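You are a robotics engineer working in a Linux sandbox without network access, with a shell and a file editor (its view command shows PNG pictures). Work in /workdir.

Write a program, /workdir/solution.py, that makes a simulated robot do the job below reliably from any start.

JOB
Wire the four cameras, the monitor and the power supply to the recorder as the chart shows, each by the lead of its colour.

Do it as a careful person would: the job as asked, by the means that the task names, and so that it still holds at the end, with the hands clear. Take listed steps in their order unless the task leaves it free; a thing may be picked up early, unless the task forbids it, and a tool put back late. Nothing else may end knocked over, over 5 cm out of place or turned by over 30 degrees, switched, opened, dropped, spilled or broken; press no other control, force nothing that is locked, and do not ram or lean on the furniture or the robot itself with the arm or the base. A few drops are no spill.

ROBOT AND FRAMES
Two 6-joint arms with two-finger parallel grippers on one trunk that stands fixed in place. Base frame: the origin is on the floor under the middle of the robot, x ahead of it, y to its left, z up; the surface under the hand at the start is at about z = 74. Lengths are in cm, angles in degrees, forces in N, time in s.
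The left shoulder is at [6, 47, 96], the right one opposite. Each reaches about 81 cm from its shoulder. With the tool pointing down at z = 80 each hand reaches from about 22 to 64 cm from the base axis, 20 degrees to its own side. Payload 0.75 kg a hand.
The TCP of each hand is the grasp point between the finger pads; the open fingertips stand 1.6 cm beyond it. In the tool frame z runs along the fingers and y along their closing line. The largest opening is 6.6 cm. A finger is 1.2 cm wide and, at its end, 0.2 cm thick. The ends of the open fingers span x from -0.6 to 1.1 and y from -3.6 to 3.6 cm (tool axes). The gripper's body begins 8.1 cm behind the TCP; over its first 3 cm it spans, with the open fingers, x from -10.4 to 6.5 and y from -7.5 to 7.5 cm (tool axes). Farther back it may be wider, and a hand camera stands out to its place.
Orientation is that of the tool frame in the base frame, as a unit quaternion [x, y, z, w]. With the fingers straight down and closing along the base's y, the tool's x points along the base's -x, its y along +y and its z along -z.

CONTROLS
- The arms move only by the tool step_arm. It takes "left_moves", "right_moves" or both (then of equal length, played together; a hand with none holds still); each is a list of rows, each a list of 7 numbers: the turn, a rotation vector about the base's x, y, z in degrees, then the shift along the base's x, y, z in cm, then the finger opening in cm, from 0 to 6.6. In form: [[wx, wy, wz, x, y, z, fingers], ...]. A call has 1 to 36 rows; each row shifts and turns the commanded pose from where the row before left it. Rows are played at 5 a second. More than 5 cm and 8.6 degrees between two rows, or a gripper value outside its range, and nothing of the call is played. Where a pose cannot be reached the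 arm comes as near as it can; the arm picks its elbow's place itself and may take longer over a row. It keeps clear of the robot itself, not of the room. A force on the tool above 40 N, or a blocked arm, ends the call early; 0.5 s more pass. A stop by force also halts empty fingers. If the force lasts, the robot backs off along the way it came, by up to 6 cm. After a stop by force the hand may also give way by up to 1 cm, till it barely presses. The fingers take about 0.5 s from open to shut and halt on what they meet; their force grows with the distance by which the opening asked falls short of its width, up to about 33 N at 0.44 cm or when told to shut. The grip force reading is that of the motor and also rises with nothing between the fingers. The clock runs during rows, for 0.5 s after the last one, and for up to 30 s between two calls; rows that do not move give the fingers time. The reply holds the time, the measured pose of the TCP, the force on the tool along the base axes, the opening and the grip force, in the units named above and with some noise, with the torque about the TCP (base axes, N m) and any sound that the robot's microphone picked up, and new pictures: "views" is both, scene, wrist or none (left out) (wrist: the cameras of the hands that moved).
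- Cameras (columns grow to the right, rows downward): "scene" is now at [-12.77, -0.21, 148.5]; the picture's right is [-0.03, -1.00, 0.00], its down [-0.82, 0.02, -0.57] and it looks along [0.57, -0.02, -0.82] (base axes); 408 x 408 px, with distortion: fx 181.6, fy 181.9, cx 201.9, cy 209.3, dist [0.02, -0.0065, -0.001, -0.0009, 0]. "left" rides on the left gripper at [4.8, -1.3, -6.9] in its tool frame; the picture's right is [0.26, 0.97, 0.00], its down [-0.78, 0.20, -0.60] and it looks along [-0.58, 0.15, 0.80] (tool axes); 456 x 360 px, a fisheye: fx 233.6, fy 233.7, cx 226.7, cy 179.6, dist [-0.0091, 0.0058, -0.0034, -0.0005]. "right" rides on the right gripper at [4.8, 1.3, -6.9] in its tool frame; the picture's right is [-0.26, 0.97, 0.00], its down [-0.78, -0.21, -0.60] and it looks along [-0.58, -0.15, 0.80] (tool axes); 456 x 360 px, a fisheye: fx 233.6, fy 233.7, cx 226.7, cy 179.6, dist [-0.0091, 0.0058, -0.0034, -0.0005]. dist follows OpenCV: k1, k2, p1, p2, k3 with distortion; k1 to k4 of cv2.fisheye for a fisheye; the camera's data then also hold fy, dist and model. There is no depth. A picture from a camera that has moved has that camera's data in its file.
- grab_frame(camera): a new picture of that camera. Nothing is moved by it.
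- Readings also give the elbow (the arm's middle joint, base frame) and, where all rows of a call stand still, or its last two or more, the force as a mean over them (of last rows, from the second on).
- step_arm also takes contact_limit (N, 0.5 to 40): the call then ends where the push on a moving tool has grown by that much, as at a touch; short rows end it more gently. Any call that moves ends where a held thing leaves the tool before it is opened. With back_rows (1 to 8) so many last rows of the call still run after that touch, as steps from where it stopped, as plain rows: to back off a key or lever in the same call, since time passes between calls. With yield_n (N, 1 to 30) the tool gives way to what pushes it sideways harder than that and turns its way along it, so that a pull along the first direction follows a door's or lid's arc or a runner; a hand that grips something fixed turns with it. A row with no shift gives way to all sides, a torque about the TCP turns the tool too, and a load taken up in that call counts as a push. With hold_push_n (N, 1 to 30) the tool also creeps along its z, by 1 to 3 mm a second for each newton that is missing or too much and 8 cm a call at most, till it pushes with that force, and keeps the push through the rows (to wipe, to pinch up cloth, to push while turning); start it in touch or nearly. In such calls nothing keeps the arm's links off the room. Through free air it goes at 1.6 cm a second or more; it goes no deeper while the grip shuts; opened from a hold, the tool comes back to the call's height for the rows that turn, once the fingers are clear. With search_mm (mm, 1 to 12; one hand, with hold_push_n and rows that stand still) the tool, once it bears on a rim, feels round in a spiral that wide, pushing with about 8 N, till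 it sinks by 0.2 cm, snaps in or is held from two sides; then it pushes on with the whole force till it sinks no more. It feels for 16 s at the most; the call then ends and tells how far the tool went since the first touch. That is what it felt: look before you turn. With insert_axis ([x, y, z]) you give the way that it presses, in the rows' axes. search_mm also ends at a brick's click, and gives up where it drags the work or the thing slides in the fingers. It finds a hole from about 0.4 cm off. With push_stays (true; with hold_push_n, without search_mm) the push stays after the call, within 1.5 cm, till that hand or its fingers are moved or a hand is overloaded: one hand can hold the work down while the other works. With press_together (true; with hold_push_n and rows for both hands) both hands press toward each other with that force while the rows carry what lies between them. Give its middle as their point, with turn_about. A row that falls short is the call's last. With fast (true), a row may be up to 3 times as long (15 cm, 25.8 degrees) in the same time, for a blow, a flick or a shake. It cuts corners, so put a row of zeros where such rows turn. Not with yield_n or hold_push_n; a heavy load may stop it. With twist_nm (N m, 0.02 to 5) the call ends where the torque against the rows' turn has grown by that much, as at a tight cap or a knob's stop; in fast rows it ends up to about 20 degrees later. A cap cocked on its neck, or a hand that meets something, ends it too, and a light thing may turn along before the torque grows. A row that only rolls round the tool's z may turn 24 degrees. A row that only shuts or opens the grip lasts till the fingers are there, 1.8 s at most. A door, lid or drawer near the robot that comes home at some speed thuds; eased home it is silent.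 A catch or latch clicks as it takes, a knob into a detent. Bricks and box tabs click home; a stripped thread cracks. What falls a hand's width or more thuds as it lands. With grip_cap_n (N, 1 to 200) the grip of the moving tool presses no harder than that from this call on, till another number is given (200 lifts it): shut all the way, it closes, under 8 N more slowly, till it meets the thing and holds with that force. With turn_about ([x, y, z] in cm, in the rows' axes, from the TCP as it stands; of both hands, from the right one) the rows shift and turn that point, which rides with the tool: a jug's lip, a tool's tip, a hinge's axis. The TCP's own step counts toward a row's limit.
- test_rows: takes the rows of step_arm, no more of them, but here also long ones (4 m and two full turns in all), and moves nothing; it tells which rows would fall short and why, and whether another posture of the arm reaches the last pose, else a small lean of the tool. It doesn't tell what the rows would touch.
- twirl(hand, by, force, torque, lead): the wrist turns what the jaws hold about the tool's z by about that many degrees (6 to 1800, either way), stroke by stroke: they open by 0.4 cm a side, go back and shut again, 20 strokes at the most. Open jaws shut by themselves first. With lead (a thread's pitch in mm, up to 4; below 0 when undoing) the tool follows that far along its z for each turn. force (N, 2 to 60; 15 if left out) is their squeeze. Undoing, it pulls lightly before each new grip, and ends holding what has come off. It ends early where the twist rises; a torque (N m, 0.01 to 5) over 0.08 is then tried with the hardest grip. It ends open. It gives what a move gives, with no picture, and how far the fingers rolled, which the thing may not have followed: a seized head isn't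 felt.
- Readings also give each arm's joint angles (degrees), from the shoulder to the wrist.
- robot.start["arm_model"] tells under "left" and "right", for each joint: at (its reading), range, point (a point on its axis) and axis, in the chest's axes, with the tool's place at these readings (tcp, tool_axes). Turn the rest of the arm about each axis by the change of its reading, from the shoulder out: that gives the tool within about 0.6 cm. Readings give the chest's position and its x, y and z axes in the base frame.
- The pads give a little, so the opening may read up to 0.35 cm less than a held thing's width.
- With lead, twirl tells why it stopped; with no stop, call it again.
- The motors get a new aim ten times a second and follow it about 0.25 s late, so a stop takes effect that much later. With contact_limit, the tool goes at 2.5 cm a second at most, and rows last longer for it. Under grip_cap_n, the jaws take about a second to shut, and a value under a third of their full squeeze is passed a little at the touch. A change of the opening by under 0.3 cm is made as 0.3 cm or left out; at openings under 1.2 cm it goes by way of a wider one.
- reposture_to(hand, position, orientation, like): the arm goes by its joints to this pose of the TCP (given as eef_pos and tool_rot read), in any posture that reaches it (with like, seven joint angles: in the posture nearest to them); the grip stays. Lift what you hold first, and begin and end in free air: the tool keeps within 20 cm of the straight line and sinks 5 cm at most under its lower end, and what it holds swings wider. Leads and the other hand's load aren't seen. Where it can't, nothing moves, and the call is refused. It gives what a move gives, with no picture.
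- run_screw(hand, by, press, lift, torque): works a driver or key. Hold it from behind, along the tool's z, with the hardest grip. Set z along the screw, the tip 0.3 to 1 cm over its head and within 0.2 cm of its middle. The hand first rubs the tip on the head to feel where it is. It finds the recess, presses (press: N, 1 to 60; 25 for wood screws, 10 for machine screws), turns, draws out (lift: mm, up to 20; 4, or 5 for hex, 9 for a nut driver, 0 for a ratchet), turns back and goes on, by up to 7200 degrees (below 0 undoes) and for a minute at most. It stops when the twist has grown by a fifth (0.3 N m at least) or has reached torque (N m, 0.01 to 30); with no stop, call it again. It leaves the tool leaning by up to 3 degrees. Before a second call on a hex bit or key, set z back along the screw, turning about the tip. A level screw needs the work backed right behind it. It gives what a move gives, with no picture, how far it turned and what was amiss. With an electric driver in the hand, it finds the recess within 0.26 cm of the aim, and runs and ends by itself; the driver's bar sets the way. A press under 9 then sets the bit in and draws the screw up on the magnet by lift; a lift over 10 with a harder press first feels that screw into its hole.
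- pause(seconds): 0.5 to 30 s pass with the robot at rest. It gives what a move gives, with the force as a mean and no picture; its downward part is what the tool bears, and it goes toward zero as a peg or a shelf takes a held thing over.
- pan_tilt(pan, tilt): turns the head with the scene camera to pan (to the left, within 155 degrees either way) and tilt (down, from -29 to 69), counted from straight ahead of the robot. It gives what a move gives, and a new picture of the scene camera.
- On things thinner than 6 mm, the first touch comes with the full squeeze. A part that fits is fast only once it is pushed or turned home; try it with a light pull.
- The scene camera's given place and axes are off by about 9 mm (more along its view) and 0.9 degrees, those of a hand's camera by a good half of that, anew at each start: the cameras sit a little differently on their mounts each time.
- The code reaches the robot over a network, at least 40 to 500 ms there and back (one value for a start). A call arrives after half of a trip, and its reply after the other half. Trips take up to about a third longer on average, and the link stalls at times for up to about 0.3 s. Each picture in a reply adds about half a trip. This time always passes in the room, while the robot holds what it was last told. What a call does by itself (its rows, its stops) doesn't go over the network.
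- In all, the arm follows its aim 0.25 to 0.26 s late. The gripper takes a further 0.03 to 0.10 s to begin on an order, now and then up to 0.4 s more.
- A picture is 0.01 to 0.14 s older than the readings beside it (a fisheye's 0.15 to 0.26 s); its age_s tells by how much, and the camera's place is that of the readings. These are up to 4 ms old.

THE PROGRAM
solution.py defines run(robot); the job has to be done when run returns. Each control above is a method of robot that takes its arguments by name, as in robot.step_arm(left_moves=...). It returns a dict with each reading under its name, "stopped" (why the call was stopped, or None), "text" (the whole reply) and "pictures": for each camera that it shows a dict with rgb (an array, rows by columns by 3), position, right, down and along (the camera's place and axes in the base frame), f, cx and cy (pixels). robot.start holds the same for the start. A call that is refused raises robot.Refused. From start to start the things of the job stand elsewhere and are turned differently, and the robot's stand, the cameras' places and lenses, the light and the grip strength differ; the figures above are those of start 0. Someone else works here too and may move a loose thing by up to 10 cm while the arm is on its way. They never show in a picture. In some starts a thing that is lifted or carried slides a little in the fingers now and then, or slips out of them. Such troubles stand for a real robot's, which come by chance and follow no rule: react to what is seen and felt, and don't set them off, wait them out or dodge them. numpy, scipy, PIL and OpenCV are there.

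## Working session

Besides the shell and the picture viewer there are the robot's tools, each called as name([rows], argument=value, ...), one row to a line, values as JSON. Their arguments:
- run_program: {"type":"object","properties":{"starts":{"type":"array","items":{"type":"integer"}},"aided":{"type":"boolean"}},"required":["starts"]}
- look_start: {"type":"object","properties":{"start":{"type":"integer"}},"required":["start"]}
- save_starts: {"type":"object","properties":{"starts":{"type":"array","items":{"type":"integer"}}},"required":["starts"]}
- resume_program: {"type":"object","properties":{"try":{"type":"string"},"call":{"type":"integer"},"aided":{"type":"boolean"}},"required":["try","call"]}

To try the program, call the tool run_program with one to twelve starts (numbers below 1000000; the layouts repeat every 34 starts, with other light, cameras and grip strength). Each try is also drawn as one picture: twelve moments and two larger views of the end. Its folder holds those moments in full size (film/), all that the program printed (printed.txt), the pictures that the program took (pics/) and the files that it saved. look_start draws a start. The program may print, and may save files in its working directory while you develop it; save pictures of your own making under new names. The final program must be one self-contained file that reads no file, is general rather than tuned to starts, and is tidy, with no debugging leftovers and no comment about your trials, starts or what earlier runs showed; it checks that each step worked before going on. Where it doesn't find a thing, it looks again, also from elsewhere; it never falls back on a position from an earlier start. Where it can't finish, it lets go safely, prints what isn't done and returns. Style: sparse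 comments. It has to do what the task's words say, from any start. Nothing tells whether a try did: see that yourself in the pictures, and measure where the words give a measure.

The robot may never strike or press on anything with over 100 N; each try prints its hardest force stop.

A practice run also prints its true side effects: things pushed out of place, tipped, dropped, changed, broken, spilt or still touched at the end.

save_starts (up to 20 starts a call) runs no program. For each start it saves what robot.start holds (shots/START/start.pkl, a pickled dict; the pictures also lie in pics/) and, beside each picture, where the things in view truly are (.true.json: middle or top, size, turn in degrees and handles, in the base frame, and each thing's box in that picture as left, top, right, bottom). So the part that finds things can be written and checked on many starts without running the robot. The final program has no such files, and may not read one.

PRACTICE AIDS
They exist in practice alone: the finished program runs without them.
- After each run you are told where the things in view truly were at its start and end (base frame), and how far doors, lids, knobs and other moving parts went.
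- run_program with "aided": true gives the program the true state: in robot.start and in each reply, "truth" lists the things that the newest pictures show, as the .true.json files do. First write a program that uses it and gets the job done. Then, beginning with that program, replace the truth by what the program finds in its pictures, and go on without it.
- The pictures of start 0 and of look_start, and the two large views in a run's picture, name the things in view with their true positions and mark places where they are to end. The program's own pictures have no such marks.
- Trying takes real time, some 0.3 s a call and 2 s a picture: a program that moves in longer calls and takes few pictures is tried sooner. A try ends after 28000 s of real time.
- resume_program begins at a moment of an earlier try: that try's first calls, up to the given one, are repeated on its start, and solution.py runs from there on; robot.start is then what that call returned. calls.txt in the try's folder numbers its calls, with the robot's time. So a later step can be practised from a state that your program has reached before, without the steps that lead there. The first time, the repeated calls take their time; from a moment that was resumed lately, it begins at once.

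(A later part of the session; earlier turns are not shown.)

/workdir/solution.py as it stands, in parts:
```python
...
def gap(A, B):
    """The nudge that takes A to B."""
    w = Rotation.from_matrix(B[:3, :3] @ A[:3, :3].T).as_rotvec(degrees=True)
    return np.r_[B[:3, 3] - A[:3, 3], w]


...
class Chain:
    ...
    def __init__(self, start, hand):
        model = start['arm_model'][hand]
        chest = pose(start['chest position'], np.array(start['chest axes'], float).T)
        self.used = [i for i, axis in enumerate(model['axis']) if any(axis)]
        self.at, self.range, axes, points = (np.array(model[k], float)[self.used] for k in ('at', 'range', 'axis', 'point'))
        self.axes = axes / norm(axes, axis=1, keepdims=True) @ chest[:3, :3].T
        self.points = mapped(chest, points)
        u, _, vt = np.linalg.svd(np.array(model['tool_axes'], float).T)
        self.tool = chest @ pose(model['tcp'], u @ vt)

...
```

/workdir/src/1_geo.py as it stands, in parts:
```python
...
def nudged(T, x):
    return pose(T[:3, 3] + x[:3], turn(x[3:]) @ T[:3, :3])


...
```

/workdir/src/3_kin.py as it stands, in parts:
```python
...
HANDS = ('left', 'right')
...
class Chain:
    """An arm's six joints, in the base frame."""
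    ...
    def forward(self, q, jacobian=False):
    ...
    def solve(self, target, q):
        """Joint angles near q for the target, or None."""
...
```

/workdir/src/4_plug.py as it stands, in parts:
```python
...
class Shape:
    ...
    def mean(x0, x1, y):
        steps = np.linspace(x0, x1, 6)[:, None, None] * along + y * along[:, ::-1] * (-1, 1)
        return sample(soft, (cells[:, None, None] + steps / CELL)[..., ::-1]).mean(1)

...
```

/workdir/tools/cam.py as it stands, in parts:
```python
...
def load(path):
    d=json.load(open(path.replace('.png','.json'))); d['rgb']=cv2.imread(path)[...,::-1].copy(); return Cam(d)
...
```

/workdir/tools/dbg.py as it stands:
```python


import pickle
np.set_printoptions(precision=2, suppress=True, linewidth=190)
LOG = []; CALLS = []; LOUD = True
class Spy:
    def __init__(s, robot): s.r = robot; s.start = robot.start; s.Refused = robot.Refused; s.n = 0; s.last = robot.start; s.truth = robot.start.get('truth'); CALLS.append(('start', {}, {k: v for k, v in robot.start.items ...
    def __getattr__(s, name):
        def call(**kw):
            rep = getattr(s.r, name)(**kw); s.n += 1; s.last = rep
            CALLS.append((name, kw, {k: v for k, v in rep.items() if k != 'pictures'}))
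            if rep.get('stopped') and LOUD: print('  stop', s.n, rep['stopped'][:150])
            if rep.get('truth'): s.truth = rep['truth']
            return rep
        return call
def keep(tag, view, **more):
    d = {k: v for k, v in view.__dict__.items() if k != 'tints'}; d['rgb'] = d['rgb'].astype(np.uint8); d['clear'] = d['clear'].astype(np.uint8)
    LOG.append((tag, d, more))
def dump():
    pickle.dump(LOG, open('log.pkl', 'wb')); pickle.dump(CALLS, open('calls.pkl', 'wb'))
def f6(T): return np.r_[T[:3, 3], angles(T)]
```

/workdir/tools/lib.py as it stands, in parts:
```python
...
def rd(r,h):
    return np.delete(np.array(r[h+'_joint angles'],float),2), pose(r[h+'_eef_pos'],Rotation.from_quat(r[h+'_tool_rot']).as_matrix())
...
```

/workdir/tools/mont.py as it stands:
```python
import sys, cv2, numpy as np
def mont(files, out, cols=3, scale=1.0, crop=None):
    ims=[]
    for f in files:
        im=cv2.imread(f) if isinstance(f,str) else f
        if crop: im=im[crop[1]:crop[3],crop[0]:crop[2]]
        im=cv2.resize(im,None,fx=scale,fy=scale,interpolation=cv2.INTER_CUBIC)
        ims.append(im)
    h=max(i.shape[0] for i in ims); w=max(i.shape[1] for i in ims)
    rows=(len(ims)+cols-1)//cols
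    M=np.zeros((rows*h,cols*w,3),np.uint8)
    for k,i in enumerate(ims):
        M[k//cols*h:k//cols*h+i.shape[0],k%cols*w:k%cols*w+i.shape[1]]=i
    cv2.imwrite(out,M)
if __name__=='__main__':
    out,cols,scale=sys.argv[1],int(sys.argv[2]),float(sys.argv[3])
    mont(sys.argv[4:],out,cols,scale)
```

run_program(starts=[34,7])

```text
start 34: the program ran to its end; ended at 135 s after 74 calls; force stops 0; side effects: none; picture: runs/011_start34/film.png
truly, at the start (base frame, cm): green network lead middle [26.2, -1.2, 74.3]; green network plug middle [25.9, 21.1, 74.6], turned 1.0 degrees; green network plug middle [26.5, -23.4, 74.6], turned -179.0 degrees; white video lead middle [30.1, -0.5, 74.3]; white video plug middle [30.1, 21.5, 74.6], turned 0.0 degrees; white video plug middle [30.1, -22.6, 74.6], turned 180.0 degrees; red network lead middle [42.4, 1.0, 74.4]; red network plug middle [37.2, 22.6, 74.6], turned 12.0 degrees; red network plug middle [48.6, -20.4, 74.7], turned -161.0 degrees; blue network lead middle [42.8, -18.9, 74.5]; blue network plug middle [36.1, 2.2, 74.6], turned 19.0 degrees; blue network plug middle [48.2, -40.5, 74.6], turned -169.0 degrees; black power lead middle [42.4, -11.6, 74.5]; black power plug middle [48.6, 9.4, 74.7], turned -23.0 degrees; black power plug middle [40.6, -33.3, 74.6], turned -179.0 degrees; yellow network lead middle [46.5, -5.8, 74.3]
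truly, at the end (base frame, cm): green network lead middle [26.2, -1.2, 74.3]; green network plug middle [25.9, 21.1, 74.6], turned 1.0 degrees; green network plug middle [26.5, -23.4, 74.6], turned -179.0 degrees; white video lead middle [30.1, -0.5, 74.3]; white video plug middle [30.1, 21.5, 74.6], turned 0.0 degrees; white video plug middle [30.1, -22.6, 74.6], turned 180.0 degrees; red network lead middle [42.4, 1.0, 74.4]; red network plug middle [37.2, 22.6, 74.6], turned 12.0 degrees; red network plug middle [48.6, -20.4, 74.7], turned -161.0 degrees; blue network lead middle [42.8, -18.9, 74.5]; blue network plug middle [36.1, 2.2, 74.6], turned 19.0 degrees; blue network plug middle [48.2, -40.5, 74.6], turned -169.0 degrees; black power lead middle [42.4, -11.6, 74.5]; black power plug middle [48.6, 9.4, 74.7], turned -23.0 degrees; black power plug middle [40.6, -33.3, 74.6], turned -179.0 degrees; yellow network lead middle [46.5, -5.8, 74.3]
{'left': array([ 20.88,   2.34, 125.6 ,  -8.53,  38.37,  26.91]), 'right': array([ 57.2 ,  42.99,  63.63, -29.13,  59.52,  69.07])}
{'left': array([ 58.68,  37.94,  77.1 , -44.76,  51.19,  83.4 ]), 'right': array([ 36.98,  15.4 , 109.67, -24.82,  37.17,  54.49])}

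start 7: the program ran to its end; ended at 110 s after 74 calls; force stops 0; side effects: none; picture: runs/011_start7/film.png
truly, at the start (base frame, cm): green network lead middle [20.3, 1.4, 74.3]; green network plug middle [20.8, 23.7, 74.6], turned -1.0 degrees; green network plug middle [19.8, -20.8, 74.6], turned 179.0 degrees; white video lead middle [25.7, 8.5, 74.3]; white video plug middle [25.7, 30.5, 74.6], turned 0.0 degrees; white video plug middle [25.5, -13.6, 74.6], turned 180.0 degrees; red network lead middle [39.4, 9.9, 74.3]; red network plug middle [35.7, 31.9, 74.6], turned 10.0 degrees; red network plug middle [43.1, -12.0, 74.6], turned -170.0 degrees; blue network lead middle [29.3, 1.1, 74.3]; blue network plug middle [28.1, 23.3, 74.6], turned 3.0 degrees; blue network plug middle [30.5, -21.1, 74.6], turned -177.0 degrees; black power lead middle [39.2, -9.2, 74.4]; black power plug middle [32.8, 11.8, 74.7], turned 24.0 degrees; black power plug middle [43.7, -30.8, 74.6], turned -169.0 degrees; yellow network lead middle [36.8, 0.7, 74.3]
truly, at the end (base frame, cm): green network lead middle [20.3, 1.4, 74.3]; green network plug middle [20.8, 23.7, 74.6], turned -1.0 degrees; white video lead middle [25.7, 8.5, 74.3]; white video plug middle [25.7, 30.5, 74.6], turned 0.0 degrees; white video plug middle [25.5, -13.6, 74.6], turned 180.0 degrees; red network lead middle [39.4, 9.9, 74.3]; red network plug middle [35.7, 31.9, 74.6], turned 10.0 degrees; red network plug middle [43.1, -12.0, 74.6], turned -170.0 degrees; blue network lead middle [29.3, 1.1, 74.3]; blue network plug middle [28.1, 23.3, 74.6], turned 3.0 degrees; blue network plug middle [30.5, -21.1, 74.6], turned -177.0 degrees; black power lead middle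 [39.2, -9.2, 74.4]; black power plug middle [32.8, 11.8, 74.7], turned 24.0 degrees; black power plug middle [43.7, -30.8, 74.6], turned -169.0 degrees; yellow network lead middle [36.8, 0.7, 74.3]; yellow network plug middle [35.8, 23.0, 74.6], turned 4.0 degrees
{'left': array([ 20.88,   2.32, 125.54,  -8.52,  38.43,  26.91]), 'right': array([ 57.19,  42.96,  63.64, -29.13,  59.54,  69.06])}
{'left': array([ 58.67,  37.94,  77.04, -44.74,  51.24,  83.35]), 'right': array([ 36.97,  15.38, 109.64, -24.8 ,  37.21,  54.45])}
```

```bash
cd /workdir; cat > tools/plot.py <<'EOF'
import cv2, numpy as np
def scat(series,title='',size=(250,200),lim=None):
    im=np.full((size[1],size[0],3),255,np.uint8); X=np.concatenate([s[0] for s in series]); Y=np.concatenate([s[1] for s in series])
    x0,x1,y0,y1=lim or (X.min(),X.max(),Y.min(),Y.max()); f=lambda x,y:(int(10+(x-x0)/(x1-x0+1e-9)*(size[0]-20)),int(size[1]-12-(y-y0)/(y1-y0+1e-9)*(size[1]-30)))
    cv2.line(im,f(0,y0),f(0,y1),(200,200,200)); cv2.line(im,f(x0,0),f(x1,0),(200,200,200))
    for s,c in zip(series,[(255,0,0),(0,0,255),(0,160,0),(0,0,0),(200,0,200),(0,160,200)]*3):
        for x,y in zip(*s[:2]): cv2.circle(im,f(x,y),2,c,-1)
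    cv2.putText(im,'%s x%.1f..%.1f y%.2f..%.2f'%(title,x0,x1,y0,y1),(2,12),0,.38,(0,0,0)); return im
EOF
cat > /tmp/t12.py <<'EOF'
exec(open('/workdir/tools/lib.py').read())
from plot import scat
D={}
for st in (34,7):
  C=pickle.load(open(f'runs/011_start{st}/calls.pkl','rb')); s=C[0][2]
  for h in HANDS:
    ch=Chain(s,h); q,cmd=rd(s,h); qc=q; R=[]
    for i,(name,kw,r) in enumerate(C[1:]):
        for row in kw[h+'_moves']: cmd=nudged(cmd,np.r_[row[3:6],row[:3]])
        q0=q; qc0=qc; qr,T=rd(r,h); q=ch.solve(T,qr); qc=ch.solve(cmd,q); J=ch.forward(q,True)[1]
        R.append(dict(dq=q-q0,dqc=qc-qc0,lag=qc-q,F=np.array(r[h+'_mean force']),T=np.array(r[h+'_torque']),J=J,q=q,qr=qr,qc=qc))
    D[st,h,0]=R[1:37]; D[st,h,1]=R[38:]
pickle.dump(D,open('/tmp/ident.pkl','wb'))
ims=[]
for st,h in ((34,'left'),(34,'right'),(7,'left'),(7,'right')):
    for j in range(6): ims.append(scat([([r['dq'][j] for r in D[st,h,k]],[r['lag'][j] for r in D[st,h,k]]) for k in (0,1)],f'{h[0]}{j}'))
mont(ims,'v/a.png',6)
EOF
python3 /tmp/t12.py
```

```text
(no output)
```

View /workdir/v/a.png

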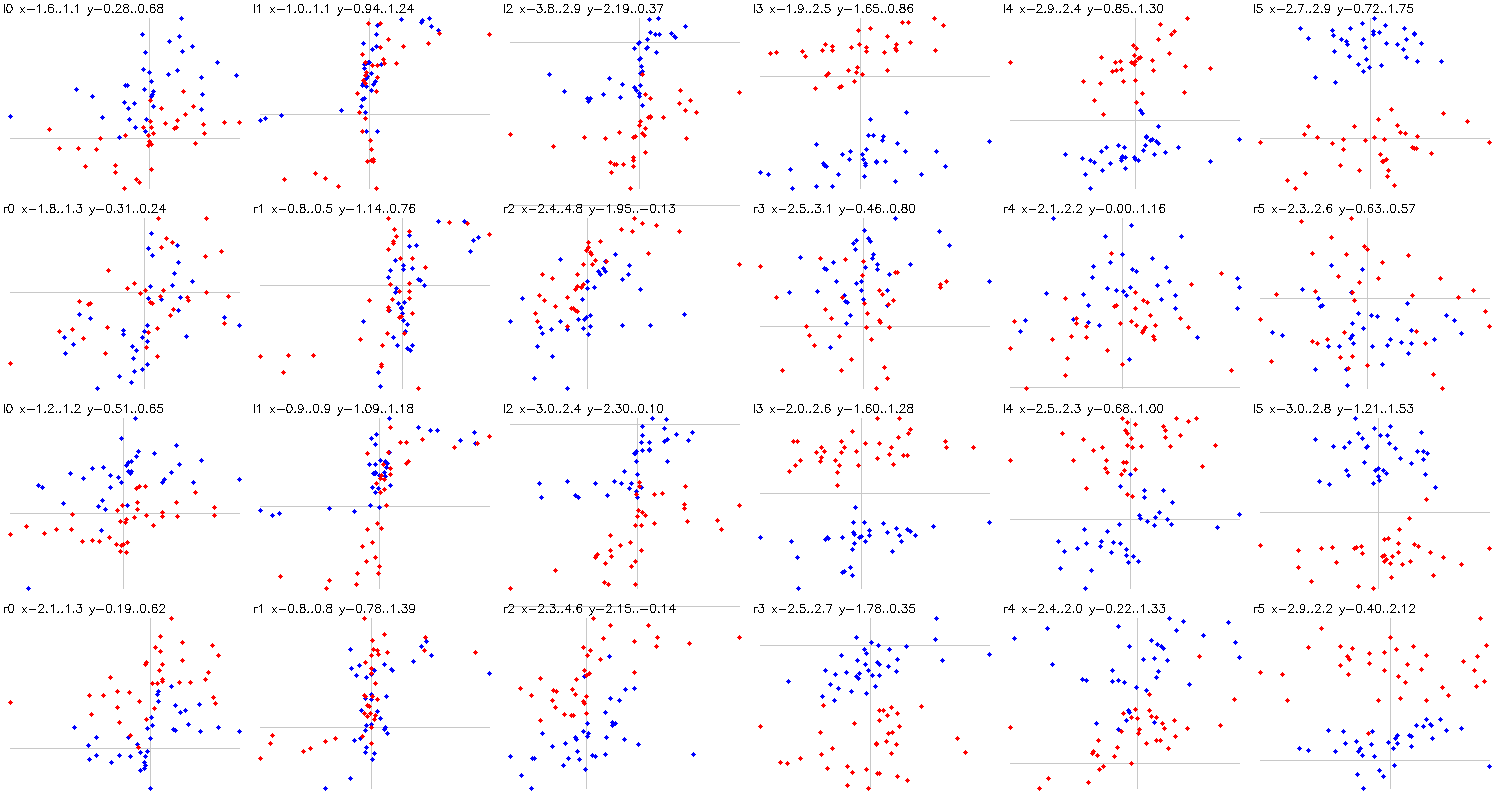

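```bash
cd /workdir; cat > /tmp/t13.py <<'EOF'
exec(open('/workdir/tools/lib.py').read())
D=pickle.load(open('/tmp/ident.pkl','rb'))
for key,R in D.items():
    lag=np.array([r['lag'] for r in R]); F=np.array([r['F'] for r in R]); T=np.array([r['T'] for r in R]); J=R[0]['J']; Jp=J[:3]*180/np.pi/100
    X=np.c_[lag,np.ones(len(R))]; A=np.linalg.lstsq(X,F,rcond=None)[0]
    tau=np.array([-(r['J'][:3,:3]*180/np.pi/100).T@r['F'] for r in R])
    K=[np.polyfit(lag[:,j],tau[:,j],1) for j in range(3)]; cc=[np.corrcoef(lag[:,j],tau[:,j])[0,1] for j in range(3)]
    e=np.array([r['J']@r['lag'] for r in R])
    print(key,'K',np.array(K)[:,0],'cc',np.array(cc),'tau rng',np.percentile(tau,5,0),np.percentile(tau,95,0),'res',(F-X@A).std(0),'Tsd',T.std(0))
    if key[0]==34: print('    cart lag',e.mean(0),e.std(0),'ac1',np.array([np.corrcoef(e[1:,i],e[:-1,i])[0,1] for i in range(6)]))
R=D[34,'right',0]
for r in R[:14]: print(r['dqc'],r['dq'],r['lag'],-(r['J'][:3,:3]*180/np.pi/100).T@r['F'],r['T'])
EOF
python3 /tmp/t13.py
```

```text
(34, 'left', 0) K [0.59 1.15 5.19] cc [0.54 0.46 0.92] tau rng [-0.27 -2.15 -3.15] [0.23 1.01 3.01] res [1.73 0.68 0.99] Tsd [0.13 0.2  0.05]
    cart lag [ 0.3  -0.05 -0.11  0.46 -0.46  0.27] [0.25 0.13 0.33 0.28 0.55 0.18] ac1 [ 0.01 -0.01  0.3   0.16  0.16  0.33]
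(34, 'left', 1) K [0.19 1.18 5.09] cc [0.02 0.61 0.8 ] tau rng [-1.69 -1.92 -3.58] [1.64 1.81 3.32] res [1.68 2.94 0.41] Tsd [0.16 0.08 0.15]
    cart lag [ 0.23 -0.31  0.49 -0.49 -0.25  0.48] [0.12 0.17 0.61 0.6  0.39 0.25] ac1 [ 0.05  0.37  0.41  0.27  0.33 -0.01]
(34, 'right', 0) K [-1.47  1.27  3.83] cc [-0.3   0.49  0.66] tau rng [-1.01 -1.92 -3.09] [0.95 1.7  2.67] res [2.31 3.7  0.6 ] Tsd [0.16 0.12 0.1 ]
    cart lag [ 0.18  0.19  0.65  0.54 -0.08 -0.33] [0.12 0.14 0.47 0.48 0.34 0.21] ac1 [ 0.15  0.16  0.57  0.51  0.54 -0.09]
(34, 'right', 1) K [-0.57  1.84  4.35] cc [-0.23  0.81  0.8 ] tau rng [-0.49 -2.66 -2.42] [0.45 1.17 2.35] res [1.74 1.39 0.77] Tsd [0.14 0.12 0.08]
    cart lag [ 0.28  0.15  0.43  0.22 -0.36 -0.19] [0.18 0.15 0.46 0.4  0.49 0.22] ac1 [-0.05  0.08  0.22  0.14 -0.03 -0.15]
(7, 'left', 0) K [0.84 1.2  5.91] cc [0.69 0.43 0.89] tau rng [-0.32 -2.1  -3.31] [0.31 0.91 2.9 ] res [1.9  0.76 0.87] Tsd [0.15 0.22 0.05]
(7, 'left', 1) K [2.62 1.29 4.26] cc [0.29 0.66 0.79] tau rng [-1.71 -2.32 -3.46] [1.76 1.61 3.2 ] res [1.81 3.23 0.45] Tsd [0.17 0.1  0.18]
(7, 'right', 0) K [-2.38  1.19  4.02] cc [-0.34  0.42  0.53] tau rng [-1.26 -2.58 -4.18] [1.13 1.64 3.51] res [2.   3.1  0.68] Tsd [0.19 0.12 0.12]
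(7, 'right', 1) K [0.68 1.79 5.25] cc [0.28 0.69 0.84] tau rng [-0.53 -2.86 -3.07] [0.42 1.38 2.84] res [1.65 1.29 0.78] Tsd [0.18 0.16 0.1 ]
[-0.32  0.35  0.47  0.29  0.03  0.55] [-0.15  0.22 -0.08  0.01 -0.23  0.65] [-0.22  0.72 -1.21  0.7   0.85 -0.15] [-0.1   1.66  0.81] [ 0.21 -0.05  0.08]
[-0.39 -0.24 -0.11 -0.35  1.29  0.87] [-0.33  0.04  0.05 -0.25  1.11  0.95] [-0.27  0.44 -1.38  0.61  1.03 -0.22] [0.02 0.9  0.36] [0.17 0.02 0.05]
[ 1.45 -0.69 -0.58  2.06  0.32  0.31] [ 1.28 -0.   -0.63  2.07  0.65  0.21] [-0.11 -0.25 -1.33  0.6   0.69 -0.12] [ 1.01 -1.91 -2.86] [ 0.17 -0.15  0.11]
[-0.23 -0.42 -0.07 -0.4  -0.37 -0.94] [-0.16  0.05 -0.83 -0.    0.13 -1.06] [-0.18 -0.72 -0.57  0.2   0.19  0.  ] [ 0.19 -1.46 -1.54] [-0.12  0.16 -0.11]
[ 0.4  -0.39  1.26 -0.42 -1.56 -0.51] [ 0.1  -0.14  1.33 -0.4  -1.83 -0.33] [ 0.12 -0.97 -0.64  0.18  0.46 -0.17] [-1.29  0.42  3.65] [-0.12  0.13 -0.15]
[-0.09  0.81 -2.39 -0.04  1.3  -0.37] [ 0.06  0.01 -2.04 -0.18  1.42 -0.77] [-0.02 -0.18 -0.99  0.31  0.34  0.23] [ 0.63 -1.14 -2.14] [-0.02  0.11 -0.03]
[-0.27 -0.13  1.38 -0.09 -1.89 -1.17] [-0.1   0.    0.9  -0.05 -1.93 -0.6 ] [-0.19 -0.31 -0.52  0.27  0.38 -0.34] [-0.86  1.36  2.49] [-0.1   0.13 -0.14]
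[ 0.39  0.33 -0.11 -0.52  1.28 -1.94] [ 0.06 -0.08  0.25 -0.48  0.84 -2.04] [ 0.14  0.1  -0.88  0.23  0.82 -0.24] [0.01 0.46 0.85] [ 0.19 -0.12  0.14]
[-0.31  0.5   1.61  0.25 -0.97 -0.71] [-0.02  0.04  2.01  0.04 -1.3  -0.45] [-0.15  0.56 -1.28  0.43  1.16 -0.5 ] [-0.37  1.69  1.32] [ 0.12 -0.07  0.09]
[-0.14 -0.02 -1.29  0.28 -0.89  1.64] [-0.03  0.08 -0.62  0.21 -0.56  1.43] [-0.25  0.46 -1.95  0.5   0.82 -0.29] [ 0.67 -0.58 -2.98] [-0.17  0.18 -0.14]
[-0.87  0.33 -1.13 -0.77  0.02  1.1 ] [-0.96  0.4  -1.57 -0.45  0.16  0.85] [-0.17  0.38 -1.51  0.19  0.68 -0.03] [ 0.62  0.16 -1.52] [-0.18  0.19 -0.12]
[ 0.1  -0.78 -1.18  1.39  0.31  0.24] [ 0.04  0.03 -1.08  0.77  0.18  0.49] [-0.11 -0.43 -1.61  0.8   0.81 -0.29] [ 0.59 -2.34 -2.77] [ 0.14 -0.15  0.12]
[ 0.57 -0.27 -0.84 -1.32 -0.11  1.86] [ 0.48 -0.02 -1.12 -0.95  0.08  1.69] [-0.02 -0.67 -1.32  0.43  0.63 -0.12] [ 0.22 -1.17 -0.69] [-0.15  0.12 -0.09]
[-0.45  0.29  1.66  0.58  2.28 -0.02] [-0.17  0.01  1.12  0.63  2.23  0.32] [-0.29 -0.39 -0.79  0.38  0.69 -0.46] [-0.27  0.09  0.57] [ 0.16 -0.18  0.13]
```

```bash
cd /workdir; cat > /tmp/t14.py <<'EOF'
exec(open('/workdir/tools/lib.py').read())
from plot import scat
D=pickle.load(open('/tmp/ident.pkl','rb')); s=pickle.load(open('runs/011_start34/calls.pkl','rb'))[0][2]; ims=[]
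def taus(r,ch):
    T=ch.forward(r['q']); W=T[:3,3]-20*T[:3,2]; J=r['J']; Jw=J[:3]*180/np.pi/100+np.cross(J[3:].T,(W-T[:3,3])/100).T
    return -(Jw.T@r['F']+J[3:].T@r['T'])
for key,R in D.items():
    ch=Chain(s,key[1]); tau=np.array([taus(r,ch) for r in R]); lag=np.array([r['lag'] for r in R]); dq=np.array([r['dq'] for r in R])
    print(key,'K',np.array([np.polyfit(lag[:,j],tau[:,j],1)[0] for j in range(6)]),'cc',np.array([np.corrcoef(lag[:,j],tau[:,j])[0,1] for j in range(6)]),np.percentile(tau,5,0),np.percentile(tau,95,0))
    if key[0]==34 and key[1]=='right' or key==(7,'left',0):
        ims+=[scat([(dq[:,j],tau[:,j])],f'dq{j}') for j in range(3)]+[scat([(lag[:,j],tau[:,j])],f'lag{j}') for j in range(3)]
mont(ims,'v/a.png',6)
EOF
python3 /tmp/t14.py
```

```text
(34, 'left', 0) K [ 0.57  2.35  2.86  0.19  0.6  -0.09] cc [ 0.63  0.95  0.95  0.54  0.52 -0.3 ] [-0.27 -2.08 -1.61 -0.14 -0.29 -0.1 ] [0.23 1.08 1.29 0.11 0.28 0.09]
(34, 'left', 1) K [0.6  2.6  2.14 0.18 0.37 0.03] cc [0.49 0.97 0.79 0.53 0.47 0.14] [-0.26 -3.37 -1.49 -0.13 -0.3  -0.09] [0.21 1.69 1.24 0.12 0.29 0.07]
(34, 'right', 0) K [ 0.57  2.56  1.42  0.17  0.4  -0.02] cc [ 0.46  0.95  0.6   0.42  0.42 -0.09] [-0.27 -2.34 -1.17 -0.12 -0.25 -0.08] [0.28 1.81 1.   0.1  0.26 0.04]
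(34, 'right', 1) K [ 0.27  2.56  2.42  0.06  0.46 -0.  ] cc [ 0.25  0.96  0.84  0.24  0.46 -0.01] [-0.19 -2.68 -1.29 -0.1  -0.25 -0.09] [0.2  1.31 1.04 0.08 0.25 0.07]
(7, 'left', 0) K [0.74 2.98 3.13 0.15 0.69 0.03] cc [0.8  0.95 0.93 0.44 0.69 0.12] [-0.22 -2.39 -1.57 -0.12 -0.34 -0.1 ] [0.23 1.17 1.26 0.11 0.32 0.11]
(7, 'left', 1) K [0.51 2.68 1.95 0.15 0.65 0.07] cc [0.38 0.98 0.84 0.31 0.57 0.25] [-0.3  -3.48 -1.41 -0.14 -0.3  -0.1 ] [0.2  1.66 1.15 0.14 0.33 0.1 ]
(7, 'right', 0) K [0.61 3.   1.9  0.22 0.32 0.03] cc [0.45 0.96 0.65 0.52 0.39 0.14] [-0.24 -2.74 -1.4  -0.13 -0.29 -0.09] [0.27 1.79 1.11 0.1  0.31 0.07]
(7, 'right', 1) K [0.55 2.81 2.9  0.04 0.61 0.03] cc [0.54 0.96 0.91 0.14 0.6  0.16] [-0.18 -2.72 -1.51 -0.11 -0.32 -0.1 ] [0.23 1.4  1.12 0.11 0.28 0.08]
```

View /workdir/v/a.png

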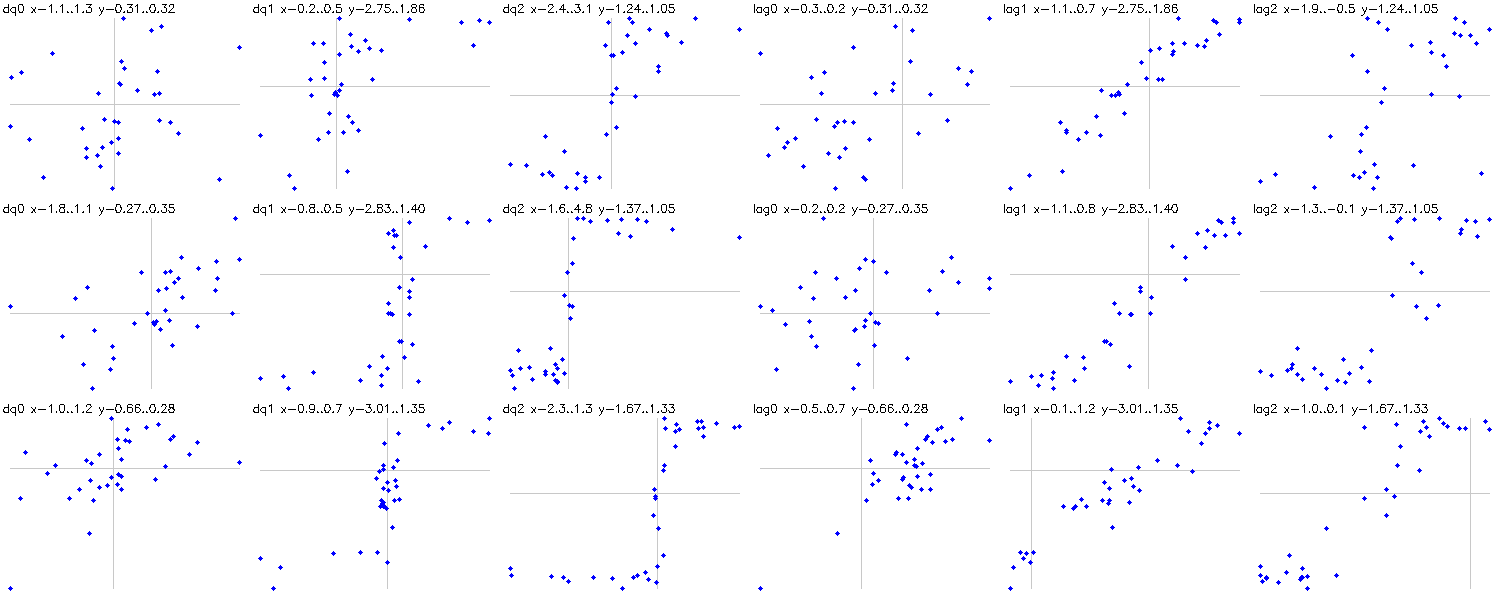

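```bash
cd /workdir; cat > /tmp/t15.py <<'EOF'
exec(open('/tmp/t14.py').read().split('for key,R')[0])
K=np.array([2.8,2.8,3.2,.7,.8,.7]); ims=[]
for key,R in D.items():
    ch=Chain(s,key[1]); tau=np.array([taus(r,ch) for r in R]); lag=np.array([r['lag'] for r in R])
    n=tau/K-lag; e=np.array([r['J']@x for r,x in zip(R,n)]); e-=e.mean(0); st=np.array([r['J']@r['dqc'] for r in R]); n-=n.mean(0)
    print(key,'cart sd',e.std(0),'joint sd',n.std(0),'ac',np.array([np.corrcoef(e[1:,i],e[:-1,i])[0,1] for i in range(6)]),'step',np.array([np.corrcoef(e[:,i],st[:,i])[0,1] for i in range(6)]))
    if key[2]==0 and key[0]==34: ims+=[scat([(np.arange(len(e)),e[:,j])],f'e{j}') for j in range(6)]
print(np.corrcoef(*[np.array([r['J']@(taus(r,Chain(s,'right'))/K-r['lag']) for r in D[st,'right',0]])[:,2] for st in (34,7)])[0,1])
mont(ims,'v/a.png',6)
for f in ('008_start34',):
    C=pickle.load(open(f'runs/{f}/calls.pkl','rb')); ch=Chain(C[0][2],'right')
    for i in (26,27,28,29,30):
        r=C[i][2]; q,T=rd(r,'right'); q=ch.solve(T,q); print(q,r['right_mean force'],r['right_torque'])
EOF
python3 /tmp/t15.py
```

```text
(34, 'left', 0) cart sd [0.08 0.08 0.07 0.18 0.22 0.23] joint sd [0.14 0.14 0.13 0.22 0.24 0.28] ac [ 0.21  0.21  0.3   0.4  -0.03 -0.04] step [-0.03 -0.45 -0.37  0.05  0.01 -0.29]
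(34, 'left', 1) cart sd [0.06 0.12 0.1  0.27 0.16 0.18] joint sd [0.11 0.15 0.25 0.24 0.27 0.29] ac [ 0.11  0.39  0.11 -0.12  0.29  0.  ] step [-0.27 -0.07 -0.47 -0.39 -0.42 -0.1 ]
(34, 'right', 0) cart sd [0.09 0.1  0.12 0.23 0.15 0.23] joint sd [0.12 0.14 0.28 0.19 0.25 0.2 ] ac [ 0.29  0.02  0.49  0.3  -0.02 -0.03] step [-0.37  0.06 -0.03 -0.08  0.26 -0.45]
(34, 'right', 1) cart sd [0.07 0.09 0.09 0.16 0.19 0.21] joint sd [0.12 0.15 0.18 0.26 0.22 0.33] ac [ 0.15  0.18  0.06 -0.03 -0.16  0.18] step [-0.24 -0.04 -0.57  0.04 -0.21 -0.09]
(7, 'left', 0) cart sd [0.07 0.11 0.07 0.2  0.21 0.25] joint sd [0.15 0.14 0.14 0.25 0.23 0.31] ac [-0.07  0.29  0.18  0.04 -0.07  0.06] step [-0.05 -0.54 -0.19 -0.18 -0.17 -0.21]
(7, 'left', 1) cart sd [0.08 0.12 0.1  0.25 0.16 0.24] joint sd [0.12 0.15 0.24 0.25 0.25 0.27] ac [ 0.25  0.5   0.48  0.21 -0.33 -0.  ] step [-0.34 -0.16 -0.17 -0.13 -0.09 -0.09]
(7, 'right', 0) cart sd [0.1  0.09 0.1  0.23 0.2  0.23] joint sd [0.1  0.17 0.27 0.2  0.32 0.25] ac [ 0.07 -0.03  0.37  0.37  0.13 -0.14] step [-0.45  0.05 -0.21 -0.16 -0.23 -0.46]
(7, 'right', 1) cart sd [0.08 0.09 0.1  0.19 0.23 0.24] joint sd [0.11 0.14 0.15 0.32 0.25 0.34] ac [ 0.37  0.43  0.55 -0.16  0.23  0.11] step [-0.02 -0.26 -0.32  0.02 -0.21 -0.26]
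0.5060773651569286Traceback (most recent call last):
  File "/tmp/t15.py", line 13, in <module>
    r=C[i][2]; q,T=rd(r,'right'); q=ch.solve(T,q); print(q,r['right_mean force'],r['right_torque'])
                                                           ~^^^^^^^^^^^^^^^^^^^^
KeyError: 'right_mean force'
```

```bash
cd /workdir
python3 - <<'EOF'
import pickle
s=pickle.load(open('/workdir/runs/008_start34/calls.pkl','rb'))[0][2]
open('/tmp/s34.py','w').write('S0 = '+repr({k:s[k] for k in ('arm_model','chest position','chest axes')})+'\n')
EOF
cat > /tmp/x3.py <<'EOF'
K = np.array([2.8, 2.8, 3.2, .7, .8, .7])
def show(tag, r):
    t = [l for l in r['text'].split('\n') if not any(l.startswith(k) for k in ('left_', 'right_', 'chest', 'head', 't:', 'truth', 'right joints', 'stops so'))]
    tr = [(x['centre'], x['yaw'], x['tilt']) for x in r.get('truth') or [] if 'green' in x['name'] and 'plug' in x['name'] and x['centre'][0] > 40]
    print(tag, r['t'], r['right_eef_pos'], r.get('right_mean force', r['right_wrist_force']), r['right_torque'], tr, ' | '.join(t)[:110])
    return r
def wr(r): return np.r_[r.get('right_mean force', r['right_wrist_force']), r['right_torque']]
def run(robot):
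    Z = [0.] * 7; ch = Chain(S0, 'right'); W0 = wr(robot.start); print(W0)
    r = show('search', robot.step_arm(right_moves=[Z] * 3, hold_push_n=3, search_mm=4, insert_axis=[1, 0, 0], views='wrist'))
    for P in (6, 12, 16, 20, 23, 23, 0, -8, -14):
        q = np.delete(r['right_joint angles'], 2); T, J = ch.forward(q, True)
        e = (wr(r) - W0 * (1 if P >= 0 else -1)) - np.array([-P, 0, 0, 0, P * .011, 0])
        tau = J[:3].T @ e[:3] * 180 / np.pi / 100 + J[3:].T @ e[3:]
        g = gap(T, ch.forward(q + .8 * tau / K)); print('   cmd', g)
        r = show('push %d' % P, robot.step_arm(right_moves=[[*map(float, g[3:] / 4), *map(float, g[:3] / 4), 0]] * 4 + [Z] * 3, views='wrist' if P in (23, -14) else 'none'))
EOF
cat src/[1-3]*.py tools/dbg.py /tmp/s34.py /tmp/x3.py > solution.py; python3 -c "import solution"
```

```text
(no output)
```

resume_program(try="008_start34", call=26, aided=true)

```text
start 34: the program ran to its end; ended at 74 s after 10 calls; force stops 4, the hardest at 62 N; side effects: kit lead green b is still touched; picture: runs/012_start34/film.png
truly, at the start (base frame, cm): green network lead middle [26.2, -1.2, 74.3]; green network plug middle [25.9, 21.1, 74.6], turned 1.0 degrees; green network plug middle [26.5, -23.4, 74.6], turned -179.0 degrees; white video lead middle [30.1, -0.5, 74.3]; white video plug middle [30.1, 21.5, 74.6], turned 0.0 degrees; white video plug middle [30.1, -22.6, 74.6], turned 180.0 degrees; red network lead middle [42.4, 1.0, 74.4]; red network plug middle [37.2, 22.6, 74.6], turned 12.0 degrees; red network plug middle [48.6, -20.4, 74.7], turned -161.0 degrees; blue network lead middle [42.8, -18.9, 74.5]; blue network plug middle [36.1, 2.2, 74.6], turned 19.0 degrees; blue network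 plug middle [48.2, -40.5, 74.6], turned -169.0 degrees; black power lead middle [42.4, -11.6, 74.5]; black power plug middle [48.6, 9.4, 74.7], turned -23.0 degrees; black power plug middle [40.6, -33.3, 74.6], turned -179.0 degrees; yellow network lead middle [46.5, -5.8, 74.3]
truly, at the end (base frame, cm): green network lead middle [30.8, 7.7, 75.3]; green network plug middle [24.1, 26.3, 74.6], turned -6.0 degrees; green network plug middle [48.6, -1.2, 77.8], turned -87.0 degrees; white video lead middle [30.1, -0.5, 74.3]; white video plug middle [30.1, 21.5, 74.6], turned 0.0 degrees; white video plug middle [30.1, -22.6, 74.6], turned 180.0 degrees; red network lead middle [42.4, 1.0, 74.4]; red network plug middle [37.2, 22.6, 74.6], turned 12.0 degrees; red network plug middle [48.6, -20.4, 74.7], turned -161.0 degrees; blue network lead middle [42.8, -18.9, 74.5]; blue network plug middle [36.1, 2.2, 74.6], turned 19.0 degrees; black power lead middle [42.4, -11.6, 74.5]; black power plug middle [48.6, 9.4, 74.7], turned -23.0 degrees; black power plug middle [40.6, -33.3, 74.6], turned -179.0 degrees; yellow network lead middle [46.5, -5.8, 74.3]; yellow network plug middle [47.4, 16.4, 74.6], turned -2.0 degrees
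[-10.6  -15.4    2.8    0.14  -0.13   0.13]
search 53.0 [48.55, -2.46, 78.7] [-11.17, -10.88, 4.63] [0.23, -0.14, 0.18] [([48.1, -1.1, 77.7], -90.0, 94)] the right tool went since the first touch: [0.56, -0.06, -0.02] | stopped in row 3 (right hand): it sank and b
   cmd [ 0.73  0.7   1.29  1.8  -1.83  0.8 ]
push 6 55.6 [48.56, -2.41, 78.66] [-3.51, 0.98, 1.77] [-0.34, 0.32, -0.38] [([48.1, -1.1, 77.7], -90.0, 94)] 
   cmd [ 1.79  1.35  2.26  4.   -3.86  1.55]
push 12 57.8 [48.86, -2.38, 78.75] [-31.68, -29.4, 1.94] [-0.02, -0.01, -0.01] [([48.4, -1.0, 77.7], -93.0, 92)] stopped in row 6 (right hand): the force on the tool passed its limit at 42 N (the readings are from after the
   cmd [-0.01 -2.54 -1.62 -4.21  2.16 -2.58]
push 16 60.1 [48.83, -2.61, 78.81] [21.79, 27.64, -4.03] [0.27, -0.05, 0.33] [([48.4, -1.2, 77.7], -88.0, 92)] 
   cmd [  4.48   4.21   6.59  11.17 -11.3    6.51]
push 20 62.1 [49.87, -2.55, 78.83] [-28.32, -25.85, -3.17] [-0.01, -0.17, 0.02] [([48.7, -1.1, 77.8], -90.0, 90)] heard: snap | stopped in row 6 (right hand): the force on the tool passed its limit at 62 N (the readings are 
   cmd [ 1.03 -2.97 -1.8  -3.87  1.13 -2.51]
push 23 64.5 [49.88, -2.56, 78.87] [-2.59, 1.64, 6.34] [0.37, -0.16, 0.25] [([48.7, -1.2, 77.8], -89.0, 90)] 
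   cmd [ 3.8   1.47  5.21  5.86 -7.78  2.59]
push 23 67.0 [49.9, -2.28, 78.71] [-28.2, -13.1, 5.26] [-0.19, 0.77, -0.58] [([48.7, -1.1, 77.8], -90.0, 91)] 
   cmd [-2.94  1.26 -1.11  0.21  3.36 -0.06]
push 0 69.6 [49.88, -2.48, 78.78] [-8.55, -1.66, -1.38] [-0.4, 0.05, -0.31] [([48.7, -1.1, 77.8], -90.0, 90)] 
   cmd [-3.   -1.7  -3.06 -5.35  5.52 -2.33]
push -8 71.5 [49.83, -2.61, 78.86] [-2.3, -6.2, -2.5] [-0.27, 0.12, -0.25] [([48.7, -1.2, 77.8], -89.0, 90)] stopped in row 5 (right hand): the force on the tool passed its limit at 41 N (the readings are from after the
   cmd [-2.85 -2.65 -3.59 -6.57  6.19 -3.32]
push -14 73.2 [49.68, -2.62, 78.88] [3.4, 2.9, -3.2] [-0.3, 0.24, -0.19] [([48.6, -1.2, 77.8], -87.0, 90)] stopped in row 5 (right hand): the force on the tool passed its limit at 58 N (the readings are from after the
```

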